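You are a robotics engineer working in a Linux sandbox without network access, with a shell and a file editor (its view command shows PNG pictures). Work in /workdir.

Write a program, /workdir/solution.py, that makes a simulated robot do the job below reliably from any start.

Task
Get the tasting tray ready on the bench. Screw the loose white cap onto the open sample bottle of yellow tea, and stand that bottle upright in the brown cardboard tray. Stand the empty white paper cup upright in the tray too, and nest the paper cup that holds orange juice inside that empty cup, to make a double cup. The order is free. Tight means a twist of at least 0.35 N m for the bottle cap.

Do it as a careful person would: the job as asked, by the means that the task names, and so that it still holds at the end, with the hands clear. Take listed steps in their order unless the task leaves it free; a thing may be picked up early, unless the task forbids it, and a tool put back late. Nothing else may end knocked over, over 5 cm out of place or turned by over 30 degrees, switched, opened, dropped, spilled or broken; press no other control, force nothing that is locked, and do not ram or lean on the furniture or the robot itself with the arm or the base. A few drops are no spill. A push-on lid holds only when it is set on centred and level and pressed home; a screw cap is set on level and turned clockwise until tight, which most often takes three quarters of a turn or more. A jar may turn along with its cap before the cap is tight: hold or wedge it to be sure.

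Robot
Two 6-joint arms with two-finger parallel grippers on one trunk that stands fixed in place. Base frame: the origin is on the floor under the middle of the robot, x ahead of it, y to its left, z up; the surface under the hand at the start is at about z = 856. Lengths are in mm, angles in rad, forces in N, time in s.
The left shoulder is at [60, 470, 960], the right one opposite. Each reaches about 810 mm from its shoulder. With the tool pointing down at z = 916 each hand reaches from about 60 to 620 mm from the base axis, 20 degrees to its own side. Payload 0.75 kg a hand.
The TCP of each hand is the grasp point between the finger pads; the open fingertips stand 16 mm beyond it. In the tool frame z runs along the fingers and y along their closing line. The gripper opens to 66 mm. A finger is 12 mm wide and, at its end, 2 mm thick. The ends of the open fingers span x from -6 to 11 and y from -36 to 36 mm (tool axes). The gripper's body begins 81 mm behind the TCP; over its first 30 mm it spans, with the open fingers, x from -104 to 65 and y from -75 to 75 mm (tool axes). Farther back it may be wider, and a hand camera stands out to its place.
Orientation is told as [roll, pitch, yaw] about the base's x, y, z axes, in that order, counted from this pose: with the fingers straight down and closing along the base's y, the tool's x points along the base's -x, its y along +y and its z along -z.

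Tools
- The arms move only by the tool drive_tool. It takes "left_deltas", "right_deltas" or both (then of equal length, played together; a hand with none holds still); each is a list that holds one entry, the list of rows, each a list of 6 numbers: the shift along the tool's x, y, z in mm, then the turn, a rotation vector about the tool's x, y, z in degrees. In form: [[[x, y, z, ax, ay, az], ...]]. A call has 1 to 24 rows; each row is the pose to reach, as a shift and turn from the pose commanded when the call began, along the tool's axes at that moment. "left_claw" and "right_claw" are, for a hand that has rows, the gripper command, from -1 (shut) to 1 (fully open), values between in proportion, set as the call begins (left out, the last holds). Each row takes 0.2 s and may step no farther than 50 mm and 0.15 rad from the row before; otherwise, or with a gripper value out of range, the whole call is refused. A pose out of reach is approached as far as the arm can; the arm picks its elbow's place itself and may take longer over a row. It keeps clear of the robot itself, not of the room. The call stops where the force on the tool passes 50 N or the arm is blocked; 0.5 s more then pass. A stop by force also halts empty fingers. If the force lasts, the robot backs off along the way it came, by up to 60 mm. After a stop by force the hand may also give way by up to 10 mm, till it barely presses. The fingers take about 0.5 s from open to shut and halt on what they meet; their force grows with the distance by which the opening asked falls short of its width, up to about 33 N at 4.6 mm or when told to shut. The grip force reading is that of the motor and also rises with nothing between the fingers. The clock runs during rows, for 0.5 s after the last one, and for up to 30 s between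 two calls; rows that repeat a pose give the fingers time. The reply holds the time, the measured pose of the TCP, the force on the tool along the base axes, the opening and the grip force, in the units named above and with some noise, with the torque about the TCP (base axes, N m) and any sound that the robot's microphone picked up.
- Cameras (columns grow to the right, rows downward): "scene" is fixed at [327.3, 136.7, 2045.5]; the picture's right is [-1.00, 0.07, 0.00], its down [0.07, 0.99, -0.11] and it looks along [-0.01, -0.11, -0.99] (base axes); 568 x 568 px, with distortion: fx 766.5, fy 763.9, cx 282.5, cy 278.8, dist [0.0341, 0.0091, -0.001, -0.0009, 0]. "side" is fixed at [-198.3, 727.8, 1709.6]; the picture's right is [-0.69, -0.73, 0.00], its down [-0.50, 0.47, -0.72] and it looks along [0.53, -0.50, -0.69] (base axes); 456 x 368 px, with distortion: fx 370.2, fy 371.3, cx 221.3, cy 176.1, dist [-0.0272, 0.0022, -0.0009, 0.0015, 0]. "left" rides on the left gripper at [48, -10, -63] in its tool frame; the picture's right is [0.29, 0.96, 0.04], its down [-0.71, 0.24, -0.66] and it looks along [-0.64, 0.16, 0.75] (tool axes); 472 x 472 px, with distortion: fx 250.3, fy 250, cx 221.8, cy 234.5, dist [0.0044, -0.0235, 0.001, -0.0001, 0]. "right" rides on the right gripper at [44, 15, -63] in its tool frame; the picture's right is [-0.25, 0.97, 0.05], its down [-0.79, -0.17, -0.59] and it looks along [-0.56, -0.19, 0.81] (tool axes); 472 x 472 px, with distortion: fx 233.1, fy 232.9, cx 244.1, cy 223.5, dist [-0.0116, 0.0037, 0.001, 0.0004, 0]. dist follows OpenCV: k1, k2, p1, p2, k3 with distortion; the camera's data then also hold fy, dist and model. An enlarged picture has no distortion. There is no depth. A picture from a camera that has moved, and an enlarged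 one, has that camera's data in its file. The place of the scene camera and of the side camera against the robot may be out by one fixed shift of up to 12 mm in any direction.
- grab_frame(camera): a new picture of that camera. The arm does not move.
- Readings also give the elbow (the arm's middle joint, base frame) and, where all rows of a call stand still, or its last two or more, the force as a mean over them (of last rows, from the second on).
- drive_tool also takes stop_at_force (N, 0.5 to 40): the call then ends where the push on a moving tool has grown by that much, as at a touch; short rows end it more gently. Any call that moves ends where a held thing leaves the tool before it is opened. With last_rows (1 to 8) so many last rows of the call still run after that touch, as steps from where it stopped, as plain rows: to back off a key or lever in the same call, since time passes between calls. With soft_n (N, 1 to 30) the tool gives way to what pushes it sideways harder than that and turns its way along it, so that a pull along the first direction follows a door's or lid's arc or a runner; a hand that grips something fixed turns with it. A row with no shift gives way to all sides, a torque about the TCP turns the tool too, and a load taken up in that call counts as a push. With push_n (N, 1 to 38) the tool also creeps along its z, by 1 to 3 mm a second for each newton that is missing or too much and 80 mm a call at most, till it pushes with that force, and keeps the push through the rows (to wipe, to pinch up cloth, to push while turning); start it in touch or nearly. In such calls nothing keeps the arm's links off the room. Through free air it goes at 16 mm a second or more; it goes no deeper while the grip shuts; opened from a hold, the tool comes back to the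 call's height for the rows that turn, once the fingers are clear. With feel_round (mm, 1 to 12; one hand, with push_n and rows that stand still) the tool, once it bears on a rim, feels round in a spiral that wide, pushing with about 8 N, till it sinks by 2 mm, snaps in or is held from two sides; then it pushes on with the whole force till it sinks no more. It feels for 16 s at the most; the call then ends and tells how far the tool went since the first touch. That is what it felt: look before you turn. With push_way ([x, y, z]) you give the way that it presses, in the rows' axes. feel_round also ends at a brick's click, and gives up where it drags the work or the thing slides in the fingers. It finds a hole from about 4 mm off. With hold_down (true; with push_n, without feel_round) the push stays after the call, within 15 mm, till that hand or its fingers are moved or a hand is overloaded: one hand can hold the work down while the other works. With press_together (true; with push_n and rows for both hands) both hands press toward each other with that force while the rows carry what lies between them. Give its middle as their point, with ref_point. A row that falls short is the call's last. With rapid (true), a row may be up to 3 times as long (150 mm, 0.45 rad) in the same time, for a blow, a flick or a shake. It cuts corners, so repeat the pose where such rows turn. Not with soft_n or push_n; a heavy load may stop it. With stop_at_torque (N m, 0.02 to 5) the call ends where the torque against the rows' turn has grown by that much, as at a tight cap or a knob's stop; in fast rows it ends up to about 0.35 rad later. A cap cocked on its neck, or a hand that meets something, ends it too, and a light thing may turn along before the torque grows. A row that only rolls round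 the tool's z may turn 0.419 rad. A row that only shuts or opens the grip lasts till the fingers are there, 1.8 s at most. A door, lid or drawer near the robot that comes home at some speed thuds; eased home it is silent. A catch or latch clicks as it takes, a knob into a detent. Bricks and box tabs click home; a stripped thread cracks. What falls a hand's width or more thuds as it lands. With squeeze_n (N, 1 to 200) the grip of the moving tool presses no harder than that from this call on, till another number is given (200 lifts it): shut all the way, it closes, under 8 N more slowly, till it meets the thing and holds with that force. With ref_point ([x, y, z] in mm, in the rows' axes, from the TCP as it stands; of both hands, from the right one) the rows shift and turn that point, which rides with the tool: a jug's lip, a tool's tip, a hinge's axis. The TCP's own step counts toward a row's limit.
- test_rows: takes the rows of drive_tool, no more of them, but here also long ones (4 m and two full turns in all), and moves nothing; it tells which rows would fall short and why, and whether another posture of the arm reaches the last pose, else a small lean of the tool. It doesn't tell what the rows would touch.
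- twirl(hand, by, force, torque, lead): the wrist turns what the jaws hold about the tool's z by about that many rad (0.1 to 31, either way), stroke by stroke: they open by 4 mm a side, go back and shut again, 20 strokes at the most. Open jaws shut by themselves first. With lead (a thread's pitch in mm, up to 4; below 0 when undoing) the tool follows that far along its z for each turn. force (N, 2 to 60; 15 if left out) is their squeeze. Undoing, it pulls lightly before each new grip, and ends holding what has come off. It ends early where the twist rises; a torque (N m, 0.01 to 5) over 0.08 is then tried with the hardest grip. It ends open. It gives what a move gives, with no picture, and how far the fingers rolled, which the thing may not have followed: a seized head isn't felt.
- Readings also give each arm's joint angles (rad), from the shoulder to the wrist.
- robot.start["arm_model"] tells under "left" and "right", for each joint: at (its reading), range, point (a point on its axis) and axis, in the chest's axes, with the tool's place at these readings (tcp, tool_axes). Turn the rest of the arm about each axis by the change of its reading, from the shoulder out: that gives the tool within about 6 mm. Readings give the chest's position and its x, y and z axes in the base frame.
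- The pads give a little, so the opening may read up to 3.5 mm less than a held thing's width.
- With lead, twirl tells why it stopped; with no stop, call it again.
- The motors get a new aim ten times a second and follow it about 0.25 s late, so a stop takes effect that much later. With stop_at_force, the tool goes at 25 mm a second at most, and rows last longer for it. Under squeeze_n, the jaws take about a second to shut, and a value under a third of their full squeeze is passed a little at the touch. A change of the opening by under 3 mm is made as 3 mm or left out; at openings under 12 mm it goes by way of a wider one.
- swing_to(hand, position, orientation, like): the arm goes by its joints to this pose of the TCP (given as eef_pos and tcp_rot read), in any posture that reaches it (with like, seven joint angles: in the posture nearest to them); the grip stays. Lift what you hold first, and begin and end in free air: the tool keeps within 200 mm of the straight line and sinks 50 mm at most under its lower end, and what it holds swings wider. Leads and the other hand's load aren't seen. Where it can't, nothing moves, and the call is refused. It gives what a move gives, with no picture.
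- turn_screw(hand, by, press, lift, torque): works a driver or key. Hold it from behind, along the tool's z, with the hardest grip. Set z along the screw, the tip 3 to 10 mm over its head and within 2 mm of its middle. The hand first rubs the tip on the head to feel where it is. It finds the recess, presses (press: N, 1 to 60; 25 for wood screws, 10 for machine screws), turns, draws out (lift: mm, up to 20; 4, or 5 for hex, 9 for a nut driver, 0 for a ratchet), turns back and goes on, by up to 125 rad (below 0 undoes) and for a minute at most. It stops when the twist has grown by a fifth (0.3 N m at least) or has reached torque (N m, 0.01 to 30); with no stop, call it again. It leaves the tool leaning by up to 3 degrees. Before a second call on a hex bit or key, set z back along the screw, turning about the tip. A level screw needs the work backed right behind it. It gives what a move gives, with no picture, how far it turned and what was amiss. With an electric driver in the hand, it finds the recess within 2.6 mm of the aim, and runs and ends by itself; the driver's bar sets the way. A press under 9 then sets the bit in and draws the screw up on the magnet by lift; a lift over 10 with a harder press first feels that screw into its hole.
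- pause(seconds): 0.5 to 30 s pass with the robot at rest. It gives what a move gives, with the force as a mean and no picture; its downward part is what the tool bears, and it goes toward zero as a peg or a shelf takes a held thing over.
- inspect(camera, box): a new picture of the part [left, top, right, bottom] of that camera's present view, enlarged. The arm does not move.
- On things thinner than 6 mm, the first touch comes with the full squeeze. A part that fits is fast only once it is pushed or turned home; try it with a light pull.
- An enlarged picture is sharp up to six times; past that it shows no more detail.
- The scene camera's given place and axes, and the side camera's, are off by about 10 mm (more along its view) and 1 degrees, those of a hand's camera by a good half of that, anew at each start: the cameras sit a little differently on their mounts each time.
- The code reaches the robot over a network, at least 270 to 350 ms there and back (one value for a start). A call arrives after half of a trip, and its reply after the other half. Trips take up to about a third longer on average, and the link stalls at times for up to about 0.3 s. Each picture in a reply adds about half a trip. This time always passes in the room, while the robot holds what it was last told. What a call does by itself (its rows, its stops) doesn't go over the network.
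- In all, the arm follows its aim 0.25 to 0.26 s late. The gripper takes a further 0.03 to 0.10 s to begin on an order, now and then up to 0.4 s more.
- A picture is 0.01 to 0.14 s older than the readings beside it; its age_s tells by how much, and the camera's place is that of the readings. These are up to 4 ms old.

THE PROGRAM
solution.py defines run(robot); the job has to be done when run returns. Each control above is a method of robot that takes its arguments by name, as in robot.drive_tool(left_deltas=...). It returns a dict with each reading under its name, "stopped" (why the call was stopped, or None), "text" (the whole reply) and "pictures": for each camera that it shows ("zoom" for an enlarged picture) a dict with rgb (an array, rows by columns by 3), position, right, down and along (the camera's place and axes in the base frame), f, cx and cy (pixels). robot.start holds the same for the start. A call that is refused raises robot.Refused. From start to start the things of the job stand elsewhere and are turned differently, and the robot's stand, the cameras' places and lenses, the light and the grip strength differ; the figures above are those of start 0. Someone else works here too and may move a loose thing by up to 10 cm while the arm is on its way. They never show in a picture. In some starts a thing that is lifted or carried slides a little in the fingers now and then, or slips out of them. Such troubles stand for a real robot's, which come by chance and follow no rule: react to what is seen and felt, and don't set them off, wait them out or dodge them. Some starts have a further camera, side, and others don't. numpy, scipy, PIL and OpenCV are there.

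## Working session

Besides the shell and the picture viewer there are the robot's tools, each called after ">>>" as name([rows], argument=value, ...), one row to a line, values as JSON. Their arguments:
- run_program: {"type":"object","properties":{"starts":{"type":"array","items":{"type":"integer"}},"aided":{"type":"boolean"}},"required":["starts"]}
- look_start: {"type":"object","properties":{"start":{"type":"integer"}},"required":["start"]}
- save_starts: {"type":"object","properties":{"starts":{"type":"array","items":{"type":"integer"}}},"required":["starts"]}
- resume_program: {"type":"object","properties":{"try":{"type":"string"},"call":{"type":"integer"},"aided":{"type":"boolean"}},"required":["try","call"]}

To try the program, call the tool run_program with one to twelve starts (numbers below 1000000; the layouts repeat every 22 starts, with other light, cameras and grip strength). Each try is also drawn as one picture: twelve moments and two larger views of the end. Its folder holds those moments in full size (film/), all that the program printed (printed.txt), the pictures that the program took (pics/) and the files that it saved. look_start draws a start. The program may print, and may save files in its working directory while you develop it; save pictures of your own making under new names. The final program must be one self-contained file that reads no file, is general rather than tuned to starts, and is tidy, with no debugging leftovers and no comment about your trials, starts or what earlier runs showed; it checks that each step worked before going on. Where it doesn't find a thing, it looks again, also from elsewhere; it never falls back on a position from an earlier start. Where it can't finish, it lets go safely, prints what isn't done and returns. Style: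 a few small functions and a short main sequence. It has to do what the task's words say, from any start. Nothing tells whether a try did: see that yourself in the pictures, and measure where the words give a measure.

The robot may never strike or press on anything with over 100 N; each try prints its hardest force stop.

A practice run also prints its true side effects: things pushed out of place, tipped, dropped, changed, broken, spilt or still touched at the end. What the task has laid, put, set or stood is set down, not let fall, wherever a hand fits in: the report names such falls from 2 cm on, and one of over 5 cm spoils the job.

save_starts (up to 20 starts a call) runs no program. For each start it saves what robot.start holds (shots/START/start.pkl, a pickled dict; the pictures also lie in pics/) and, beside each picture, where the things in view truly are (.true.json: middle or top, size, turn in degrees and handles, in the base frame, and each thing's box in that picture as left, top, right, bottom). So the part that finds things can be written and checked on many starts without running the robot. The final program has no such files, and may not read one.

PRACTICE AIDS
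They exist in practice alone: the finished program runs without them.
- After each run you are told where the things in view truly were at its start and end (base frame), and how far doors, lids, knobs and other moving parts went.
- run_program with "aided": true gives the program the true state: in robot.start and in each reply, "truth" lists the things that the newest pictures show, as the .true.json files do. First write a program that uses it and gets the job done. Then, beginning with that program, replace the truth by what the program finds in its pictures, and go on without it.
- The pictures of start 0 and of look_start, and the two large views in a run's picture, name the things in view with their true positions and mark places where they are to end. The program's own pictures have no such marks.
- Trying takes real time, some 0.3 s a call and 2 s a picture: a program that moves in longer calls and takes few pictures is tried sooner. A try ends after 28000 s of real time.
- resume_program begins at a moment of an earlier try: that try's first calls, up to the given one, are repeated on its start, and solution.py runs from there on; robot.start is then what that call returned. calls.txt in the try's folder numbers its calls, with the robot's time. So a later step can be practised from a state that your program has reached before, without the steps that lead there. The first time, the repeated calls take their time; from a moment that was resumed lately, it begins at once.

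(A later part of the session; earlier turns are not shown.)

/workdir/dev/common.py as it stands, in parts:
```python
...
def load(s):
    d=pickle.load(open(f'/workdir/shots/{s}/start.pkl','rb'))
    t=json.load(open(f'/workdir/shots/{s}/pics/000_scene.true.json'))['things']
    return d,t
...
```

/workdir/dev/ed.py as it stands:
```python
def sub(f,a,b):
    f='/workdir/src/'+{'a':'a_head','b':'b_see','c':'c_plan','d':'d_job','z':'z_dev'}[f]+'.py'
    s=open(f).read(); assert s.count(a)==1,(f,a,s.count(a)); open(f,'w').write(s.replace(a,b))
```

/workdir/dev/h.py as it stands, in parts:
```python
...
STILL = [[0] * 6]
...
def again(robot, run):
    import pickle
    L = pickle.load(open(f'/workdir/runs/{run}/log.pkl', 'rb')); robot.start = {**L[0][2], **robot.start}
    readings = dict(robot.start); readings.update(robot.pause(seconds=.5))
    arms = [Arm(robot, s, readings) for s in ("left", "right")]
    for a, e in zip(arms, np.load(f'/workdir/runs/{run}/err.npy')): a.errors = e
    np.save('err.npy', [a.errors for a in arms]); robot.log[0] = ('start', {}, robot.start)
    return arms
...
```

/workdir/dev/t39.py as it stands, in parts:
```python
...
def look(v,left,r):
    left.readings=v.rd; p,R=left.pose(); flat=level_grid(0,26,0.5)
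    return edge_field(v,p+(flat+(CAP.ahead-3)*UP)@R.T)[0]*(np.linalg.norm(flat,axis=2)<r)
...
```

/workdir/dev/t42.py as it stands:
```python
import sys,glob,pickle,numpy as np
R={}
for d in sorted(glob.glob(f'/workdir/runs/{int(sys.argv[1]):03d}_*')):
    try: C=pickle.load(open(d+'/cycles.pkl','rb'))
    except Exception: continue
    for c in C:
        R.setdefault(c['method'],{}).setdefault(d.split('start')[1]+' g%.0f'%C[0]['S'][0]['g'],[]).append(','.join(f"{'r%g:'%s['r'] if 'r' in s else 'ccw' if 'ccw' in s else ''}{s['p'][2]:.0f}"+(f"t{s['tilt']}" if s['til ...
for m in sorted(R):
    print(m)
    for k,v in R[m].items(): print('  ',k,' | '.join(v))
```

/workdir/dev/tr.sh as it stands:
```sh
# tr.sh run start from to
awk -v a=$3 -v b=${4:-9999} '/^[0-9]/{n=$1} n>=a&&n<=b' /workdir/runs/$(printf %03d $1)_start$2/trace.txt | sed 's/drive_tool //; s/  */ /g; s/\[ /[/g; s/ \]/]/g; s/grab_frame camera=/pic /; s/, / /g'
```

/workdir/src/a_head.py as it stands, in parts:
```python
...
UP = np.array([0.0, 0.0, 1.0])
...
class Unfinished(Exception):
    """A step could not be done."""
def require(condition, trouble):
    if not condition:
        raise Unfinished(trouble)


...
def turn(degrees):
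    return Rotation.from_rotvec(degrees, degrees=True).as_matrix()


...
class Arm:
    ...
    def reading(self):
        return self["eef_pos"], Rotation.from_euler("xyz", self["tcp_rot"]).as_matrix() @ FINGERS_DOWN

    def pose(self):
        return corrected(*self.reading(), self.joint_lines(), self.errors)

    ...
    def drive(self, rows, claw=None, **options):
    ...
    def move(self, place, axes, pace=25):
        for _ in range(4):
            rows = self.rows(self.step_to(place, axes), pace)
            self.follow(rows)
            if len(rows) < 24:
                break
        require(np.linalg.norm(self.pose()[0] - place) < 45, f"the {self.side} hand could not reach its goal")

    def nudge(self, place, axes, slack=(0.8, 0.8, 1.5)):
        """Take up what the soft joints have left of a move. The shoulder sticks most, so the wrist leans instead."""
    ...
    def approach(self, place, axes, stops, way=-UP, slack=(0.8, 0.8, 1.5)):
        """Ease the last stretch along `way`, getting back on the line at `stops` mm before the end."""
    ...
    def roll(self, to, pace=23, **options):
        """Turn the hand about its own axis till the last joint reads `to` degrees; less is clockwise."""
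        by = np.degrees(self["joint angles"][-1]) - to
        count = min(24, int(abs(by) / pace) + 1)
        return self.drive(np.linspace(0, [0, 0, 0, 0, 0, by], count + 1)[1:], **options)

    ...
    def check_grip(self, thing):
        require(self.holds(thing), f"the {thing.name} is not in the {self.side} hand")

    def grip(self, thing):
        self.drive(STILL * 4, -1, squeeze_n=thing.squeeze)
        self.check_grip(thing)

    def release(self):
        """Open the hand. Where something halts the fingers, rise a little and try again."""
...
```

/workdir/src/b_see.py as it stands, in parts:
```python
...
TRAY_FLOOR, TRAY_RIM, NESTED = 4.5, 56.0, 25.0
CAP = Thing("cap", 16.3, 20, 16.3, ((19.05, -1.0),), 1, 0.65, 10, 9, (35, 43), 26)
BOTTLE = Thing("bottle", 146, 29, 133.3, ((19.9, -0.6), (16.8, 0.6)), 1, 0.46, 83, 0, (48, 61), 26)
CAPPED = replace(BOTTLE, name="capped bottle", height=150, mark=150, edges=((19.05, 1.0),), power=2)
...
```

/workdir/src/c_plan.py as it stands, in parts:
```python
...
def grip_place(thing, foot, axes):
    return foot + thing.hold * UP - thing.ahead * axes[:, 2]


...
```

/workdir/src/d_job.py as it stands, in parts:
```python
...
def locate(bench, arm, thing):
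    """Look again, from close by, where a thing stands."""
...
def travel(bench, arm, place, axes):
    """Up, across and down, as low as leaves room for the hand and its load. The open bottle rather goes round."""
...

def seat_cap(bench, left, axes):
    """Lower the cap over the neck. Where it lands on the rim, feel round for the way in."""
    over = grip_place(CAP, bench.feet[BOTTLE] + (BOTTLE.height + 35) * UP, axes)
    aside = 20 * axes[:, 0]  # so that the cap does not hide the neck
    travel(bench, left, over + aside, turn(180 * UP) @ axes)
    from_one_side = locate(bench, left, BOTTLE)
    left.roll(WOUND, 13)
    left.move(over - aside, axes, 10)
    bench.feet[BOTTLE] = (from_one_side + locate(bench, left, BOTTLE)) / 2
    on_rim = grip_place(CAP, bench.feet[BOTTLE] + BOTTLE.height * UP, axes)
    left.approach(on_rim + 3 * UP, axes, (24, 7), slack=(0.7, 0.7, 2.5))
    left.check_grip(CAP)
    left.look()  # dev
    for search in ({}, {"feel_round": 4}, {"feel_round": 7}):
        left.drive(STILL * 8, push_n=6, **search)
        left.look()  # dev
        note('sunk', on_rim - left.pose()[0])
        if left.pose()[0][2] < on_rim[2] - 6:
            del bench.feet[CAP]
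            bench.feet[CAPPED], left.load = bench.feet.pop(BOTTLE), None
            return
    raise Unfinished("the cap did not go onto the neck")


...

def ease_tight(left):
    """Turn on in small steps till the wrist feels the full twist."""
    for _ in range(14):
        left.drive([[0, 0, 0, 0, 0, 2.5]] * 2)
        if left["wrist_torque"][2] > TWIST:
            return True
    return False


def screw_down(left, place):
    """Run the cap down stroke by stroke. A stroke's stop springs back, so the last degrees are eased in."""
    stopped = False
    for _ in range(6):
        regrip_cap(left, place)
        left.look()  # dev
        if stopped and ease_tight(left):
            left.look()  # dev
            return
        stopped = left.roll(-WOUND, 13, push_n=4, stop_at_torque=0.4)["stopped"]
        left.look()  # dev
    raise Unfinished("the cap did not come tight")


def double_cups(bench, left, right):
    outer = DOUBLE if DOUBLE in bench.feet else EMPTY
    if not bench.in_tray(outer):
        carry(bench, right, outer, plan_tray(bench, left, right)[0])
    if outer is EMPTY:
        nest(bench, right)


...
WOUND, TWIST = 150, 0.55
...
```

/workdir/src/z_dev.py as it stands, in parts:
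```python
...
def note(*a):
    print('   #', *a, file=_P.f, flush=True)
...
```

>>> run_program(starts=[111,102,105,80], aided=true)

```text
start 111: the program ran to its end; ended at 111 s after 59 calls; force stops 0; side effects: none; picture: runs/048_start111/film.png
truly, at the start (base frame, mm): tea sample bottle middle [485.0, 227.0, 929.0], turned 162.0 degrees; delivery tray top [451.0, 49.0, 860.0], turned 11.0 degrees; paper tasting cup middle [325.0, -157.0, 889.0], turned 125.0 degrees; paper tasting cup middle [446.0, -145.0, 889.0], turned 9.0 degrees; bottle cap middle [571.0, 688.0, 1048.0], turned -98.0 degrees; bottle cap middle [586.0, 789.0, 1053.0], turned -73.0 degrees; cardboard delivery tray middle [451.0, 49.0, 885.0], turned 11.0 degrees; orange juice bottle middle [571.0, 688.0, 954.0], turned -98.0 degrees; peach tea bottle middle [586.0, 789.0, 957.0], turned -73.0 degrees; bottle cap middle [615.0, 590.0, 1053.0], turned -88.0 degrees; delivery card middle [555.0, -50.0, 856.0], turned -75.0 degrees; oolong tea bottle middle [615.0, 590.0, 957.0], turned -88.0 degrees; bottle cap middle [327.0, 264.0, 864.0], turned -38.0 degrees; spares drawer middle [382.0, -224.0, 729.0], slid to 0.0 (shut 0.0, open 330.0); tag drawer middle [348.0, 561.0, 729.0], slid to 0.0 (shut 0.0, open 330.0); kitchen scale tare button middle [654.0, -115.0, 874.0], slid to -0.0 (shut 0.0, open 2.0)
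truly, at the end (base frame, mm): tea sample bottle middle [331.0, 154.0, 929.0], turned 137.0 degrees; delivery tray top [451.0, 49.0, 860.0], turned 11.0 degrees; paper tasting cup middle [325.0, -157.0, 889.0], turned 125.0 degrees; paper tasting cup middle [446.0, -145.0, 889.0], turned 9.0 degrees; bottle cap middle [327.0, 264.0, 864.0], turned -38.0 degrees; cardboard delivery tray middle [451.0, 49.0, 885.0], turned 11.0 degrees; stationery drawer middle [365.0, 168.0, 729.0], slid to 0.0 (shut 0.0, open 330.0); delivery card middle [555.0, -50.0, 856.0], turned -75.0 degrees; spares drawer middle [382.0, -224.0, 729.0], slid to 0.0 (shut 0.0, open 330.0)
truly, parts that move: spares drawer slides from 0 (shut) to 330 (open) mm: 0 at the start, 0 to 0 on the way, 0 at the end; tag drawer slides from 0 (shut) to 330 (open) mm: 0 at the start, 0 to 0 on the way, 0 at the end; kitchen scale tare button slides from 0 (shut) to 2 (open) mm: -0 at the start, -0 to -0 on the way, -0 at the end; stationery drawer slides from 0 (shut) to 330 (open) mm: 0 at the start, 0 to 0 on the way, 0 at the end; print button slides from 0 (shut) to 3 (open) mm: -0 at the start, -0 to -0 on the way, -0 at the end; power button slides from 0 (shut) to 3 (open) mm: -0 at the start, -0 to -0 on the way, -0 at the end
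setback: the bottle is not where it was expected

start 102: the program ran to its end; ended at 2290 s after 1224 calls; force stops 0; side effects: none; picture: runs/048_start102/film.png
truly, at the start (base frame, mm): tea sample bottle middle [419.0, 33.0, 938.0], turned -65.0 degrees; delivery tray top [429.0, -100.0, 869.0], turned -12.0 degrees; paper tasting cup middle [348.0, -302.0, 898.0], turned -49.0 degrees; paper tasting cup middle [464.0, -321.0, 898.0], turned -125.0 degrees; bottle cap middle [315.0, 37.0, 873.0], turned -108.0 degrees; cardboard delivery tray middle [429.0, -100.0, 894.0], turned -12.0 degrees; stationery drawer middle [377.0, 12.0, 738.0], slid to 0.0 (shut 0.0, open 330.0); delivery card middle [600.0, -229.0, 865.0], turned -99.0 degrees
truly, at the end (base frame, mm): tea sample bottle middle [305.0, 115.0, 938.0], turned 77.0 degrees; delivery tray top [429.0, -100.0, 869.0], turned -12.0 degrees; paper tasting cup middle [348.0, -302.0, 898.0], turned -49.0 degrees; paper tasting cup middle [464.0, -321.0, 898.0], turned -125.0 degrees; bottle cap middle [612.0, 519.0, 1057.0], turned -101.0 degrees; spares drawer middle [372.0, -381.0, 738.0], slid to 0.0 (shut 0.0, open 330.0); cardboard delivery tray middle [429.0, -100.0, 894.0], turned -12.0 degrees; bottle cap middle [650.0, 418.0, 1062.0], turned -91.0 degrees; tag drawer middle [382.0, 405.0, 738.0], slid to 0.0 (shut 0.0, open 330.0); orange juice bottle middle [612.0, 519.0, 963.0], turned -101.0 degrees; bottle cap middle [321.0, 30.0, 873.0], turned -133.0 degrees; oolong tea bottle middle [650.0, 418.0, 966.0], turned -91.0 degrees; delivery card middle [600.0, -229.0, 865.0], turned -99.0 degrees; bottle cap middle [633.0, 619.0, 1062.0], turned -76.0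 degrees
truly, parts that move: stationery drawer slides from 0 (shut) to 330 (open) mm: 0 at the start, 0 to 0 on the way, 0 at the end; spares drawer slides from 0 (shut) to 330 (open) mm: 0 at the start, 0 to 0 on the way, 0 at the end; tag drawer slides from 0 (shut) to 330 (open) mm: 0 at the start, 0 to 0 on the way, 0 at the end; power button slides from 0 (shut) to 3 (open) mm: -0 at the start, -0 to -0 on the way, -0 at the end

start 105: the program ran to its end; ended at 1655 s after 935 calls; force stops 0; side effects: none; picture: runs/048_start105/film.png
truly, at the start (base frame, mm): tea sample bottle middle [433.0, 310.0, 941.0], turned -131.0 degrees; delivery tray top [461.0, 19.0, 872.0], turned -13.0 degrees; paper tasting cup middle [373.0, -110.0, 901.0], turned -35.0 degrees; paper tasting cup middle [421.0, -179.0, 901.0], turned -118.0 degrees; bottle cap middle [334.0, 266.0, 876.0], turned -48.0 degrees; cardboard delivery tray middle [461.0, 19.0, 897.0], turned -13.0 degrees; sponge middle [530.0, -403.0, 884.0]; stationery drawer middle [407.0, 158.0, 741.0], slid to 0.0 (shut 0.0, open 330.0)
truly, at the end (base frame, mm): tea sample bottle middle [338.0, 137.0, 941.0], turned -173.0 degrees; delivery tray top [461.0, 19.0, 872.0], turned -13.0 degrees; paper tasting cup middle [373.0, -110.0, 901.0], turned -35.0 degrees; paper tasting cup middle [421.0, -179.0, 901.0], turned -118.0 degrees; stationery drawer middle [407.0, 158.0, 741.0], slid to 0.0 (shut 0.0, open 330.0); cardboard delivery tray middle [461.0, 19.0, 897.0], turned -13.0 degrees; sponge middle [530.0, -403.0, 884.0]; tag drawer middle [422.0, 551.0, 741.0], slid to 0.0 (shut 0.0, open 330.0); spares drawer middle [391.0, -235.0, 741.0], slid to 0.0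 (shut 0.0, open 330.0); delivery card middle [571.0, -162.0, 868.0], turned -78.0 degrees; bottle cap middle [783.0, 251.0, 876.0], turned -127.0 degrees
truly, parts that move: stationery drawer slides from 0 (shut) to 330 (open) mm: 0 at the start, 0 to 0 on the way, 0 at the end; spares drawer slides from 0 (shut) to 330 (open) mm: 0 at the start, 0 to 0 on the way, 0 at the end; tag drawer slides from 0 (shut) to 330 (open) mm: 0 at the start, 0 to 0 on the way, 0 at the end; print button slides from 0 (shut) to 3 (open) mm: -0 at the start, -0 to -0 on the way, -0 at the end; power button slides from 0 (shut) to 3 (open) mm: -0 at the start, -0 to -0 on the way, -0 at the end; kitchen scale tare button slides from 0 (shut) to 2 (open) mm: -0 at the start, -0 to -0 on the way, -0 at the end; sticker roll lid turns from 0 (shut) to 105 (open) degrees: -0 at the start, -0 to -0 on the way, -0 at the end
setback: the cap is not where it was expected

start 80: the program ran to its end; ended at 2119 s after 1147 calls; force stops 0; side effects: none; picture: runs/048_start80/film.png
truly, at the start (base frame, mm): tea sample bottle middle [419.0, 33.0, 938.0], turned -65.0 degrees; delivery tray top [429.0, -100.0, 869.0], turned -12.0 degrees; paper tasting cup middle [348.0, -303.0, 898.0], turned -49.0 degrees; paper tasting cup middle [464.0, -321.0, 898.0], turned -125.0 degrees; bottle cap middle [612.0, 519.0, 1057.0], turned -101.0 degrees; cardboard delivery tray middle [429.0, -100.0, 894.0], turned -12.0 degrees; bottle cap middle [651.0, 418.0, 1062.0], turned -91.0 degrees; bottle cap middle [633.0, 618.0, 1062.0], turned -76.0 degrees; orange juice bottle middle [612.0, 519.0, 963.0], turned -101.0 degrees; delivery card middle [600.0, -230.0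, 865.0], turned -99.0 degrees; oolong tea bottle middle [651.0, 418.0, 966.0], turned -91.0 degrees; spares drawer middle [372.0, -382.0, 738.0], slid to 0.0 (shut 0.0, open 330.0); peach tea bottle middle [633.0, 618.0, 966.0], turned -76.0 degrees; tag drawer middle [382.0, 405.0, 738.0], slid to 0.0 (shut 0.0, open 330.0); bottle cap middle [315.0, 37.0, 873.0], turned -108.0 degrees
truly, at the end (base frame, mm): tea sample bottle middle [309.0, 111.0, 938.0], turned 106.0 degrees; delivery tray top [429.0, -100.0, 869.0], turned -12.0 degrees; paper tasting cup middle [348.0, -303.0, 898.0], turned -49.0 degrees; paper tasting cup middle [464.0, -321.0, 898.0], turned -125.0 degrees; bottle cap middle [445.0, 101.0, 873.0], turned 43.0 degrees; cardboard delivery tray middle [429.0, -100.0, 894.0], turned -12.0 degrees; stationery drawer middle [377.0, 12.0, 738.0], slid to 0.0 (shut 0.0, open 330.0); spares drawer middle [372.0, -382.0, 738.0], slid to 0.0 (shut 0.0, open 330.0); delivery card middle [600.0, -230.0, 865.0], turned -99.0 degrees; tag drawer middle [382.0, 405.0, 738.0], slid to 0.0 (shut 0.0, open 330.0)
truly, parts that move: spares drawer slides from 0 (shut) to 330 (open) mm: 0 at the start, 0 to 0 on the way, 0 at the end; tag drawer slides from 0 (shut) to 330 (open) mm: 0 at the start, 0 to 0 on the way, 0 at the end; kitchen scale tare button slides from 0 (shut) to 2 (open) mm: -0 at the start, -0 to -0 on the way, -0 at the end; power button slides from 0 (shut) to 3 (open) mm: -0 at the start, -0 to -0 on the way, -0 at the end; stationery drawer slides from 0 (shut) to 330 (open) mm: 0 at the start, 0 to 0 on the way, 0 at the end
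setback: the cap is not where it was expected
```

```bash
cd /workdir; python dev/t42.py 48
```

```text
B
   102 g32 r0:-12 | r2:-11 | r0:-11 | r1:-13 | r1:-9
   105 g33 r0:-8,-12 | r4:-12 | r0:-5,-12 | r0:-7,-13
   80 g31 r1:-12 | r1:-10 | r1:-10 | r5:-10 | r1:-10
C
   102 g32 r2:-13 | r1:-12 | r1:-10 | r0:-11 | r0:-6,-6
   105 g33 r1:-12 | r1:-11 | r1:-13 | r1:-11
   80 g31 r1:-11 | r1:-10 | r1:-10 | r1:-11 | r1:-7,-7
D
   102 g32 r0:-12 | r0:-12 | r1:-12 | r1:-13 | r1:-10
   105 g33 r1:-13 | r1:-13 | r1:-14 | r1:-14
   80 g31 r1:-12 | r1:-11 | r0:-11 | r0:-10
```

```bash
cd /workdir; sh dev/tr.sh 48 111 38 60 | cut -c1-200; echo; sh dev/tr.sh 48 105 905 936 | grep -v '# [mn]' | cut -c1-160; echo;  sh dev/tr.sh 48 80 1125 1147 | grep -v '# [mn]' | cut -c1-160
```

```text
38 81.2 left 2x[-1.6 2.9 0.3 -0.1 -0.5 -0.2] -> [486.1 229.8 984.3] F[11.5 -6.8 3.1] Tz0.0 w66.0 g0.1
 # nudge err [-0. 0.3 0.] q [0.1 1.1 -0.]
39 82.9 left 4x[11.1 0.4 42.5 -0.3 3.4 -0.9] -> [488.3 228.8 955.5] F[3.4 -1.3 7.1] Tz-0.04 w66.0 g0.1
 # move err [2.1 -0.9 -5.3] q [0.1 1.1 -0.]
40 84.1 left 2x[-0.5 -0.4 -3.7 0. 0.4 0.] -> [485.9 229.5 954.3] F[-13.9 7.7 -3.4] Tz0.02 w66.0 g0.0
 # nudge err [-0.2 -0.2 -1.2] q [0.1 1.1 -0.]
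41 85.4 left 2x[-0.5 -0.1 -8.6 -0.1 -3.2 0.4] -> [486.4 229.5 948.5] F[17.8 -9.0 1.3] Tz-0.02 w66.0 g0.0
 # move err [0.2 -0.4 1.8] q [0.1 1. -0.]
 # nudge err [0.2 -0.4 0.] q [0.1 1. -0.]
42 87.1 left 4x[8.6 1.6 28.8 -0.1 2.4 -0.8] -> [487.2 229.3 937.2] F[3.2 -2.6 7.3] Tz-0.04 w66.0 g0.0
 # move err [1. -0.8 -1.5] q [0.1 1. -0.]
43 88.4 left 2x[-2.2 -0. -4.8 0. 0.3 0.] -> [486.0 230.0 935.5] F[-9.2 5.9 -2.4] Tz-0.06 w66.0 g0.1
44 89.8 left 2x[-0.8 -0.1 -3.1 0. 0.3 -0.] -> [484.9 230.7 937.4] F[-13.4 6.9 -4.3] Tz-0.05 w66.0 g0.0
45 91.0 left 2x[-3.1 -1.1 -0.9 -0.5 -0.7 0.3] -> [486.3 229.0 940.0] F[-9.6 6.8 -0.4] Tz-0.02 w66.0 g0.0
46 92.2 left 2x[5. 3. 4.1 -0.1 0.7 -0.] -> [486.9 230.3 939.5] F[5.4 -2.6 5.4] Tz0.02 w66.0 g0.0
 # nudge err [0.8 0.3 0.9] q [0. 1. -0.]
47 pic left
48 94.8 squeeze_n=26 left 4x[0. 0. 0. 0. 0. 0.] left_claw=-1.0 -> [486.4 229.6 939.1] F[6.2 -3.9 8.9] Tz-0.05 w54.7 g24.5
49 pic left
 T bottle [486 227 929] yaw 161.0 tilt 0 foot 855.0
 # offset [0.5 0.2 0.3]
50 97.1 left 4x[-15.4 -2.1 -50.2 0. -2.5 0.1] -> [486.9 229.9 964.6] F[-0.6 -0.7 -13.9] Tz0.01 w54.7 g24.7
 # move err [0.6 0.8 -4.4] q [0. 1.1 -0.]
51 pic left
 T bottle [486 228 954] yaw 161.0 tilt 0 foot 881.0
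 # == travel
52 101.3 left 14x[120. -155.9 -23. 6.2 -0.1 22.2] -> [311.8 152.1 975.8] F[12.0 -10.8 2.8] Tz-0.01 w55.4 g25.8
 # move err [4.6 -1.1 8.3] q [0. 1. -0.]
53 pic left
 T bottle [319 150 932] yaw 135.0 tilt 10 foot 853.0
54 103.1 left 2x[9.3 -1.5 20.9 1.7 3.1 -1.4] -> [314.3 151.1 975.9] F[9.7 -5.6 21.4] Tz-0.12 w55.4 g25.5
 # move err [6.9 -2.1 8.2] q [0. 1. -0.]
 # == lower
55 104.7 left 4x[10.7 -5.2 14.6 0.8 1.9 -0.] -> [312.2 149.6 975.0] F[15.6 -9.3 37.1] Tz-0.04 w55.7 g25.7
 # move err [4.7 -3.6 15.9] q [0.1 0.9 -0.]
 # nudge err [4.7 -3.6 0.] q [0.1 0.9 -0.]
56 pic left
 T bottle [319 146 932] yaw 134.0 tilt 11 foot 853.0
57 106.4 left 1x[0. 0. 0. 0. 0. 0.] left_claw=1.0 -> [298.8 152.9 949.7] F[2.6 -1.2 5.3] Tz0.0 w66.0 g0.0
58 110.0 left 14x[-28.1 -0.3 -102.6 -1.1 -1.3 0.4] -> [303.3 152.8 1036.1] F[0.1 -1.4 -9.4] Tz0.02 w66.0 g0.1
 # move err [-3.1 1. -19.7] q [0.1 1.3 -0.]
59 pic left
 T bottle [331 154 929] yaw 137.0 tilt 0 foot 855.0
 # find bottle [319.1 159.8 989.3] vote 0.22 views 1
 # TROUBLE the bottle is not where it was expected

905 1599.2 left 3x[4.6 -3.1 -1.2 -1.2 -2.2 -0.6] -> [345.1 137.5 1047.3] F[13.8 -15.7 7.0] Tz-0.01 w38.5 g32.5
906 1600.9 left 4x[-3.5 -0.2 30. 1.3 2.7 0.7] -> [345.9 136.6 1031.9] F[-0.3 0.8 3.8] Tz-0.06 w38.5 g32.6
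907 1602.1 left 2x[1.3 -0.2 -7.1 0.1 0.3 -0.] -> [343.8 138.9 1034.3] F[-10.1 14.1 -8.9] Tz-0.02 w38.5 g33.1
908 1603.3 left 2x[-0.7 0.8 -1.3 -0.1 -0.3 0.] -> [344.3 138.1 1036.4] F[-12.4 15.2 -8.7] Tz-0.05 w38.5 g32.9
909 pic left
 T cap [339 136 1029] yaw 170.0 tilt 1 foot 1020.0
910 1606.4 push_n=5 left 8x[0. 0. 0. 0. 0. 0.] -> [345.4 136.6 1029.6] F[-0.5 0.6 4.7] Tz-0.01 w38.5 g32.5
911 1612.1 push_n=5 stop_at_torque=0.25 left 24x[1.9 -0.3 0. 0. 0. -170.] -> [345.0 138.7 1018.2] F[2.5 -4.4 2.6] Tz0.02 w38.5 g32.9 !! stopped in row 24 (left 
912 pic left
 T bottle [339 136 941] yaw -173.0 tilt 0 foot 868.0
 T cap [339 136 1012] yaw -41.0 tilt 0 foot 1004.0
913 1614.2 left 4x[0. 0. -8. 0. 0. -20.] -> [343.5 139.5 1022.1] F[-6.4 6.8 -7.7] Tz-0.09 w38.5 g31.8
914 1615.9 left 4x[0. 0. -8. 0. 0. -20.] -> [343.4 139.9 1029.6] F[-5.2 7.0 -9.2] Tz-0.05 w38.5 g32.0
915 1617.2 squeeze_n=4 left 2x[0. 0. 0. 0. 0. 0.] left_claw=-1.0 -> [344.4 139.7 1032.1] F[-3.3 6.5 -6.0] Tz-0.05 w39.2 g5.9
916 1618.5 left 1x[0. 0. 0. 0. 0. 0.] left_claw=1.0 -> [344.1 139.9 1032.8] F[-7.7 9.2 -8.5] Tz-0.06 w66.1 g0.0
917 1621.8 left 12x[0. 0. 0. 0. 0. 266.6] -> [344.0 139.6 1032.8] F[-5.0 6.1 -5.1] Tz-0.01 w66.1 g0.1
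918 1623.2 left 3x[1.4 1.2 12.1 -0. -0. -0.4] -> [346.0 137.8 1027.1] F[4.5 -5.4 7.7] Tz0.02 w66.1 g0.1
919 1625.0 squeeze_n=200 left 4x[0. 0. 0. 0. 0. 0.] left_claw=-1.0 -> [346.6 139.0 1027.1] F[-1.2 -0.4 4.4] Tz0.06 w38.1 g33.0
920 1626.7 left 4x[0. 0. -8. 0. 0. -20.] -> [346.8 140.5 1030.1] F[-10.1 13.9 -9.7] Tz-0.06 w37.8 g31.8
921 1628.4 left 4x[0. 0. -8. 0. 0. -20.] -> [346.5 141.5 1036.4] F[-9.3 13.7 -10.1] Tz-0.09 w37.8 g31.4
922 1630.0 left 4x[1.8 0.4 -24.9 -0. 0. 0.2] -> [345.9 140.0 1064.7] F[-9.2 14.4 -9.5] Tz0.01 w37.8 g31.9
923 1631.6 left 3x[0. 0. 0. 0. 0. -30.2] -> [345.7 139.9 1066.5] F[-9.5 12.5 -8.5] Tz-0.02 w37.8 g31.6
 # == clear_hands
924 1632.9 left 1x[0. 0. 0. 0. 0. 0.] left_claw=1.0 -> [345.4 140.3 1066.5] F[-11.7 14.6 -9.9] Tz-0.08 w65.8 g0.0
 # == travel
925 1635.8 left 10x[242.7 -27.3 -41.3 2.1 1.3 -54.7] -> [281.1 371.0 1114.7] F[10.1 -6.1 6.4] Tz-0.01 w65.8 g0.2
926 1637.0 left 2x[0.6 -3. 13.6 -1.6 -0.4 -0.1] -> [277.3 370.1 1101.4] F[9.1 -3.8 8.5] Tz-0.01 w65.8 g0.1
927 1638.2 right 1x[0. 0. 0. 0. 0. 0.] right_claw=1.0 -> [368.2 123.4 961.3] F[-2.5 -1.8 0.3] Tz-0.1 w66.1 g0.0
 # == leave_bottle
928 1640.3 right 6x[-73.5 7.1 -8.7 -0.2 -2.3 0.1] -> [368.9 122.8 1012.8] F[0.4 -1.9 -10.1] Tz0.03 w66.1 g0.0
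929 1643.4 right 11x[-45.3 -2.2 -112.1 -0.3 0.9 0.4] -> [323.0 28.0 1081.7] F[7.8 15.5 -3.6] Tz-0.01 w66.1 g0.0
930 1646.4 swing_to hand=right position=[300. -150. 1105.5] orientation=[-0. -0.3 0.9] like=[1.1 0.1 0. 1.9 0. -0. 0.] -> [300.7 -147.3 1086.2] F[0.4 1.9 -8.9] 
 # == travel
931 1649.0 right 9x[173.7 -101.5 -72.3 -0.5 15.6 30.5] -> [271.6 -358.6 1108.5] F[10.5 6.6 6.1] Tz-0.06 w66.1 g0.1
932 1650.3 right 2x[-7.7 8.1 13.2 0.6 2.4 -2.4] -> [270.6 -350.9 1101.8] F[-1.7 -2.2 4.2] Tz0.06 w66.1 g0.0
 # == pick cap
 # == travel
933 1653.0 left 9x[-117. -71.8 164.9 -0.1 1. 9.8] -> [350.4 268.5 932.1] F[-9.8 9.0 -1.1] Tz0.1 w65.8 g0.0
934 1654.3 left 2x[1.8 -1.9 -15. 0.2 -3. 2.3] -> [351.6 264.2 940.2] F[12.9 -9.0 0.3] Tz0.07 w65.8 g0.2
935 pic left
 T bottle [338 137 941] yaw -173.0 tilt 0 foot 868.0
 # find cap [340. 255.5 881.8] vote 0.06 views 1
 # TROUBLE the cap is not where it was expected

1125 2076.9 squeeze_n=4 left 2x[0. 0. 0. 0. 0. 0.] left_claw=-1.0 -> [307.8 116.8 1026.7] F[-10.7 7.8 -7.2] Tz0.01 w38.8 g4.9
1126 2078.1 left 1x[0. 0. 0. 0. 0. 0.] left_claw=1.0 -> [311.0 119.2 1026.7] F[-8.0 9.9 -6.4] Tz0.04 w65.6 g0.0
1127 2081.3 left 12x[0. 0. 0. 0. 0. 257.7] -> [311.5 119.5 1026.9] F[-2.7 2.2 -0.8] Tz0.04 w65.6 g0.1
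1128 2082.6 left 2x[-0.2 -1. 9.1 0.3 -0. -0.] -> [311.6 119.1 1022.0] F[2.5 -3.4 5.7] Tz0.0 w65.6 g0.0
1129 2084.3 squeeze_n=200 left 4x[0. 0. 0. 0. 0. 0.] left_claw=-1.0 -> [312.1 118.5 1021.9] F[3.3 -5.0 4.1] Tz-0.03 w37.6 g30.9
1130 2085.9 left 4x[0. 0. -8. 0. 0. -20.] -> [310.4 120.4 1024.5] F[-7.4 9.2 -6.2] Tz-0.03 w37.6 g30.7
1131 2087.6 left 4x[0. 0. -8. 0. 0. -20.] -> [310.7 121.0 1033.2] F[-8.9 11.8 -6.8] Tz-0.05 w37.6 g30.7
1132 2089.2 left 4x[0. 0. -8. 0. 0. -20.] -> [310.8 121.3 1040.0] F[-6.0 7.6 -5.5] Tz-0.01 w37.6 g30.4
1133 2090.8 left 4x[-0.6 -0.7 -23.4 0.1 0.2 -0.] -> [311.3 121.2 1066.8] F[-11.9 14.5 -9.2] Tz0.01 w37.6 g31.3
1134 2091.8 left 1x[0. 0. 0. 0. 0. -9.9] -> [311.6 120.7 1066.9] F[-1.0 0.9 1.9] Tz-0.02 w37.6 g30.9
 # == clear_hands
1135 2093.0 left 1x[0. 0. 0. 0. 0. 0.] left_claw=1.0 -> [311.6 120.7 1066.9] F[-3.0 2.9 -0.8] Tz0.04 w65.6 g0.1 !! heard: thud
 # == travel
1136 2096.1 left 11x[243. -9.2 -51.8 -3. -4.5 -56.7] -> [277.8 359.7 1112.4] F[9.9 -5.4 6.6] Tz-0.01 w65.6 g0.1
1137 2097.3 left 2x[-6.5 -5.1 18.9 0.7 3.6 0.3] -> [280.2 355.1 1101.0] F[-0.9 1.3 3.9] Tz-0.02 w65.6 g0.0
1138 2098.5 right 1x[0. 0. 0. 0. 0. 0.] right_claw=1.0 -> [297.7 126.9 952.0] F[-2.1 -3.5 -0.7] Tz0.1 w66.0 g0.0
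 # == leave_bottle
1139 2100.5 right 6x[-68.7 -2.6 -7.7 0.1 -2.1 0.1] -> [298.6 126.3 1000.4] F[-1.6 -1.6 -10.1] Tz-0.03 w66.0 g0.2
1140 2103.5 right 11x[-47.3 4. -112.6 0.1 0.6 -0.3] -> [259.0 30.2 1072.3] F[6.6 14.8 -4.1] Tz0.0 w66.0 g0.0
1141 2106.5 swing_to hand=right position=[300. -150. 1103.5] orientation=[0. -0.3 0.9] like=[1.2 0.1 0. 2. -0. -0. -0.] -> [300.5 -147.6 1085.2] F[-0.6 1.6 -9.5
 # == travel
1142 2109.1 right 9x[172.4 -116.3 -68.1 6.7 18.2 25.] -> [284.3 -365.6 1104.1] F[10.6 5.7 6.4] Tz0.02 w66.0 g0.0
1143 2110.3 right 2x[3.6 1.5 6.2 1.4 1.3 0.8] -> [280.9 -367.3 1098.6] F[10.2 3.1 7.3] Tz0.03 w66.0 g0.0
 # == pick cap
 # == travel
1144 2113.9 left 14x[-193.6 -261.3 59. -0.2 -0.7 1.2] -> [335.1 32.5 1048.9] F[-14.5 23.8 -11.8] Tz-0.04 w65.6 g0.0
1145 2115.2 left 2x[0.7 4.1 -0.2 0.6 1.2 -0.] -> [334.4 34.5 1049.9] F[-15.4 23.3 -11.0] Tz0.01 w65.6 g0.1
1146 2118.3 left 12x[2.7 5.9 87.8 1.6 -2.8 0.1] -> [334.1 37.4 945.0] F[12.3 -19.8 1.7] Tz0.06 w65.6 g0.1
1147 pic left
 T bottle [309 111 938] yaw 106.0 tilt 0 foot 864.0
 T cap [445 101 873] yaw 43.0 tilt 0 foot 864.0
 # find cap [352. 53.8 879.8] vote 0.20 views 1
 # TROUBLE the cap is not where it was expected
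```

```bash
cd /workdir; python - <<'EOF'
import pickle,glob,numpy as np
for d in sorted(glob.glob('runs/048_*')):
    try: C=pickle.load(open(d+'/cycles.pkl','rb'))
    except: continue
    print(d,[(c['method'],round(c['S'][-1]['p'][2]),int(c['S'][-1]['c'][2])) for c in C])
EOF
```

```text
runs/048_start102 [('B', -12, 1009), ('C', -13, 1009), ('D', -12, 1009), ('B', -11, 1009), ('C', -12, 1009), ('D', -12, 1009), ('B', -11, 1011), ('C', -10, 1009), ('D', -12, 1009), ('B', -13, 1009), ('C', -11, 1009), ('D', -13, 1009), ('B', -9, 1009), ('C', -6, 1009), ('D', -10, 1009)]
runs/048_start105 [('B', -12, 1012), ('C', -12, 1013), ('D', -13, 1013), ('B', -12, 1013), ('C', -11, 1012), ('D', -13, 1013), ('B', -12, 1012), ('C', -13, 1013), ('D', -14, 1012), ('B', -13, 1012), ('C', -11, 1013), ('D', -14, 1012)]
runs/048_start80 [('B', -12, 1009), ('C', -11, 1009), ('D', -12, 1009), ('B', -10, 1009), ('C', -10, 1009), ('D', -11, 1009), ('B', -10, 1009), ('C', -10, 1009), ('D', -11, 1009), ('B', -10, 1010), ('C', -11, 1010), ('D', -10, 1009), ('B', -10, 1009), ('C', -7, 1009)]
```

```bash
cd /workdir/dev; python - <<'EOF'
from ed import sub
s=open('../src/d_job.py').read()
i=s.index('def seat_cap('); j=s.index('def ease_tight(')
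s=s[:i]+'''def find_thread(left, on_rim):
    """Push lightly. While the cap rests on the rim, circle and turn it, backwards first, till it drops or catches."""
    left.drive(STILL * 8, push_n=5)
    part = np.linspace(0, 1, 25)[1:]
    for radius in (3, 4, 3.5, 5, 4.5, 6):
        x, y, z = (on_rim - left.pose()[0]) @ left.reading()[1]
        left.look()  # dev
        note('sunk', x, y, z)
        if z < -7:
            return True
        circle = 2 * radius * np.sqrt(part * (1 - part)) * np.exp(1j * (8 * part + 2 * radius))
        rows = np.c_[x + circle.real, y + circle.imag, np.zeros((24, 3)), 170 * part * np.sign(left["joint angles"][-1] - 1)]
        if left.drive(rows, push_n=5, stop_at_torque=0.25)["stopped"]:
            return True
    return left.pose()[0][2] < on_rim[2] - 5


def seat_cap(bench, left, wound):
    """Look at the neck from two sides, and lower the cap over it."""
    axes = turn(180 * UP) @ wound
    over = grip_place(CAP, bench.feet[BOTTLE] + (BOTTLE.height + 35) * UP, axes)
    aside = 20 * axes[:, 0]  # so that the cap does not hide the neck
    travel(bench, left, over + aside, wound)
    from_one_side = locate(bench, left, BOTTLE)
    left.roll(WOUND - 180, 13)
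    left.move(over - aside, axes, 10)
    bench.feet[BOTTLE] = (from_one_side + locate(bench, left, BOTTLE)) / 2
    on_rim = grip_place(CAP, bench.feet[BOTTLE] + (BOTTLE.height - left.sag) * UP, axes)
    left.approach(on_rim + 3 * UP, axes, (24, 7), slack=(0.7, 0.7, 2.5))
    left.check_grip(CAP)
    require(find_thread(left, on_rim), "the cap did not go onto the neck")
    del bench.feet[CAP]
    bench.feet[CAPPED], left.load = bench.feet.pop(BOTTLE), None


def regrip_cap(left, place):
    """Let go gently, wind the wrist back and grip again."""
    left.drive(STILL * 2, -1, squeeze_n=4)
    left.release()
    left.roll(WOUND)
    left.nudge(place, left.pose()[1], (1.2, 1.2, 3))
    left.grip(CAP)


'''+s[j:]
i=s.index('def screw_down('); j=s.index('def double_cups(')
s=s[:i]+'''def screw_down(left, place):
    """Run the cap down stroke by stroke. A stroke's stop springs back, so the last degrees are eased in."""
    for _ in range(6):
        left.look()  # dev
        stopped = left.roll(-WOUND, 13, push_n=4, stop_at_torque=0.4)["stopped"]
        regrip_cap(left, place)
        if stopped and ease_tight(left):
            left.look()  # dev
            return
    raise Unfinished("the cap did not come tight")


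'''+s[j:]
open('../src/d_job.py','w').write(s)
sub('b','10, 9, (35, 43), 26)','10, 9, (35, 43), 32)')
EOF
cd ..; sh dev/tr.sh 41 103 95 125 | cut -c1-170; cat dev/t30.py
```

```text
95 156.0 right 2x[-2.1 3.2 -1.1 0.7 -0.3 -0.4] -> [425.2 -44.4 960.5] F[-12.7 -15.4 -4.3] Tz0.01 w48.1 g3.3
96 157.3 right 2x[6.4 -1.4 5.4 -0.6 0.7 0.4] -> [424.3 -43.4 958.7] F[3.8 5.7 5.8] Tz0.04 w46.5 g3.0
97 158.5 right 2x[0.5 -0.1 1. -0. -0.1 0.] -> [424.2 -43.8 957.5] F[3.4 4.8 6.7] Tz0.0 w46.5 g3.5
 # nudge err [-0.1 0.2 -0.1] q [0. 0.9 0.]
98 169.3 pause seconds=10
99 pic right
 T cup [429 -38 897] yaw 107.0 tilt 8 foot 859.0
 T cup [427 -41 922] yaw -1.0 tilt 8 foot 883.0
100 171.0 right 1x[0. 0. 0. 0. 0. 0.] right_claw=1.0 -> [424.5 -44.2 957.2] F[-0.5 1.0 5.6] Tz-0.01 w65.7 g0.1
101 173.2 right 7x[-36.7 4. -73.4 0. -3.4 -0.3] -> [426.4 -43.0 1011.7] F[-0.7 -2.9 -9.8] Tz0.02 w65.5 g0.1
 # move err [2.8 0.6 0.2] q [0. 1.1 0.]
102 pic right
 T cup [426 -41 896] yaw 98.0 tilt 4 foot 860.0
 T cup [425 -42 921] yaw -6.0 tilt 4 foot 885.0
 # find double cup [434.1 -38.6 953.] vote 0.60 views 1
 # moved [6.8 10.8 0.]
 # == clear_hands
103 174.7 left 1x[0. 0. 0. 0. 0. 0.] left_claw=1.0 -> [254.4 372.0 1124.3] F[7.7 -1.3 8.3] Tz-0.08 w65.9 g0.0
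104 175.7 right 1x[0. 0. 0. 0. 0. 0.] right_claw=1.0 -> [426.4 -43.0 1011.8] F[-1.2 -2.4 -10.0] Tz0.0 w65.5 g0.0
 # == travel
105 179.5 right 15x[264.2 -95.3 -220.8 5.9 24.2 22.5] -> [276.3 -356.6 1096.7] F[9.5 5.9 6.9] Tz-0.03 w65.5 g0.1
 # move err [-1.6 -5.1 3.6] q [0.1 1.6 0.]
106 180.7 right 2x[-8.8 4.5 7.2 0.9 2.8 -1.4] -> [277.8 -353.7 1090.7] F[-9.1 -6.0 -10.3] Tz-0.06 w65.5 g0.0
 # move err [0.1 -2.2 -2.2] q [0. 1.7 -0.]
 # meeting [400. 190. 857.] 1.5
 # plan cap [(np.float64(0.0) 15)]
 # == pick cap
 # == travel
107 184.4 left 12x[-35.9 -132.7 261. 6. 17.8 21.6] -> [347.6 186.1 918.8] F[-8.4 10.7 -0.2] Tz0.1 w65.9 g0.0
 # move err [0.3 1.5 -6.5] q [-0.1 0.9 0.]
108 185.6 left 2x[-5.3 1.5 -20. 1. -2.3 1.] -> [347.0 183.3 926.0] F[-1.4 -0.5 -10.2] Tz-0.03 w65.9 g0.1
 # move err [-0.2 -1.3 1.] q [-0. 0.9 -0.]
109 pic left
 T cup [412 -32 886] yaw 8.0 tilt 82 foot 853.0
 T cup [408 -7 889] yaw -143.0 tilt 83 foot 850.0
 T tray [467 -18 885] yaw 9.0 tilt 0 foot 858.0
 # find cap [350.4 172.6 873.3] vote 0.95 views 1
 # moved [-0.8 -0.1 0.]
110 187.5 left 3x[12.2 -1. 30.4 0.3 2.7 -0.6] -> [347.7 184.1 913.0] F[0.5 -2.1 6.5] Tz-0.01 w65.9 g0.0
 # move err [1.6 -0.3 1.3] q [-0. 0.9 -0.]
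111 188.7 left 2x[-2.4 -2.5 -3. 0. 0.1 0.2] -> [346.7 183.9 912.6] F[-2.4 3.5 1.5] Tz-0.07 w65.9 g0.1
 # nudge err [0.6 -0.5 -0.4] q [-0. 0.9 -0.]
112 190.1 left 3x[7.8 -0.3 19.4 -0.3 0. 0.3] -> [345.4 186.2 895.1] F[2.1 -1.6 7.4] Tz0.03 w65.9 g0.0
 # move err [-0.6 1.9 -0.7] q [-0. 0.8 -0.]
113 191.3 left 2x[-1.4 -1.3 0.2 -0. -0.5 -0.] -> [345.6 184.7 894.2] F[0.9 0.7 6.3] Tz0.01 w65.9 g0.0
 # nudge err [-0.5 0.4 -0.9] q [-0. 0.8 -0.]
114 192.7 left 3x[2.6 0.8 13.1 0.2 0.1 0.2] -> [346.4 183.5 882.1] F[1.8 -3.7 7.3] Tz0.0 w65.9 g0.1
 # move err [0.5 -0.6 0.3] q [-0. 0.8 -0.]
 # nudge err [0.5 -0.6 0.] q [-0. 0.8 -0.]
115 194.2 left 3x[2.6 -0.9 7.9 -0.2 0.1 -0.2] -> [346.2 183.5 874.5] F[2.0 -3.8 5.7] Tz0.0 w65.9 g0.1
 # move err [0.4 -0.6 0.7] q [-0. 0.7 -0.]
 # nudge err [0.4 -0.6 0.7] q [-0. 0.7 -0.]
116 pic left
117 197.1 squeeze_n=26 left 4x[0. 0. 0. 0. 0. 0.] left_claw=-1.0 -> [346.8 184.0 873.5] F[-0.8 1.1 3.5] Tz0.05 w38.6 g26.0
118 pic left
 # offset [0.6 -0.7 8.5]
119 199.2 left 4x[-16.4 1.9 -44.2 -0.1 -2.3 0.2] -> [347.5 182.8 901.5] F[0.1 1.1 -9.7] Tz-0.03 w38.2 g24.1
 # move err [0.4 -1.5 -2.] q [-0. 0.8 -0.]
120 pic left
 T cap [346 176 895] yaw -120.0 tilt 0 foot 887.0
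 # == travel
121 201.8 left 7x[-27.7 -85.4 15.8 2.4 1.6 10.6] -> [306.0 103.1 902.7] F[-7.5 14.5 -2.6] Tz0.01 w38.0 g24.1
 # move err [-2.4 0.7 -1.3] q [-0. 0.9 -0.]
122 pic left
 T cap [303 94 896] yaw -131.0 tilt 1 foot 887.0
123 203.5 left 2x[-3.3 3.6 -0.8 0.3 -0.9 -0.3] -> [308.0 101.2 903.7] F[-6.4 6.6 0.4] Tz0.02 w38.0 g23.3
 # move err [-0.3 -1.2 -0.1] q [-0. 0.9 -0.]
 # == lower
124 204.7 left 2x[7.4 0.3 12. 0.1 0.8 0.] -> [310.5 102.0 896.3] F[1.6 -3.0 7.3] Tz0.02 w38.0 g23.7
 # move err [2.3 -0.4 1.8] q [-0. 0.9 -0.]
125 205.9 left 2x[-2.3 -3.1 -3.1 -0.1 0.1 0.1] -> [309.1 102.3 896.0] F[-4.5 9.5 -0.8] Tz-0.03 w38.0 g24.1
 # nudge err [0.9 -0.1 -0.3] q [-0. 0.9 -0.]
import sys,pickle,glob
import numpy as np
# grip signal in the last lowering of the juice cup
for d in sorted(glob.glob(f'/workdir/runs/{int(sys.argv[1]):03d}_start*')):
    L=pickle.load(open(d+'/log.pkl','rb'))
    for i,(n,k,r) in enumerate(L):
        if n=='pause':
            s=' '.join(f"{x['right_eef_pos'][2]-r['right_eef_pos'][2]:.0f}:{x['right_grip_width']}/{x['right_grip_force']}" for m,_,x in L[i-8:i+1] if 'right_eef_pos' in x and x['right_eef_pos'][2]-r['right_eef_pos'][2]<55)
            P=[x for m,_,x in L[i:i+6] if m=='grab_frame'][:2]
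            Q=[x for m,_,x in L[:i] if m=='grab_frame'][-1:]
            out=[]
            for x in Q+P:
                c=sorted([y for y in x['truth'] if y['name']=='paper tasting cup'],key=lambda y:y['centre'][2])
                out.append(' '.join(f"f{y['foot_top_z'][0]:.0f}y{y['yaw']:.0f}t{y['tilt']}" for y in c))
            print(d[-8:],s,'\n     ',' | '.join(out))
```

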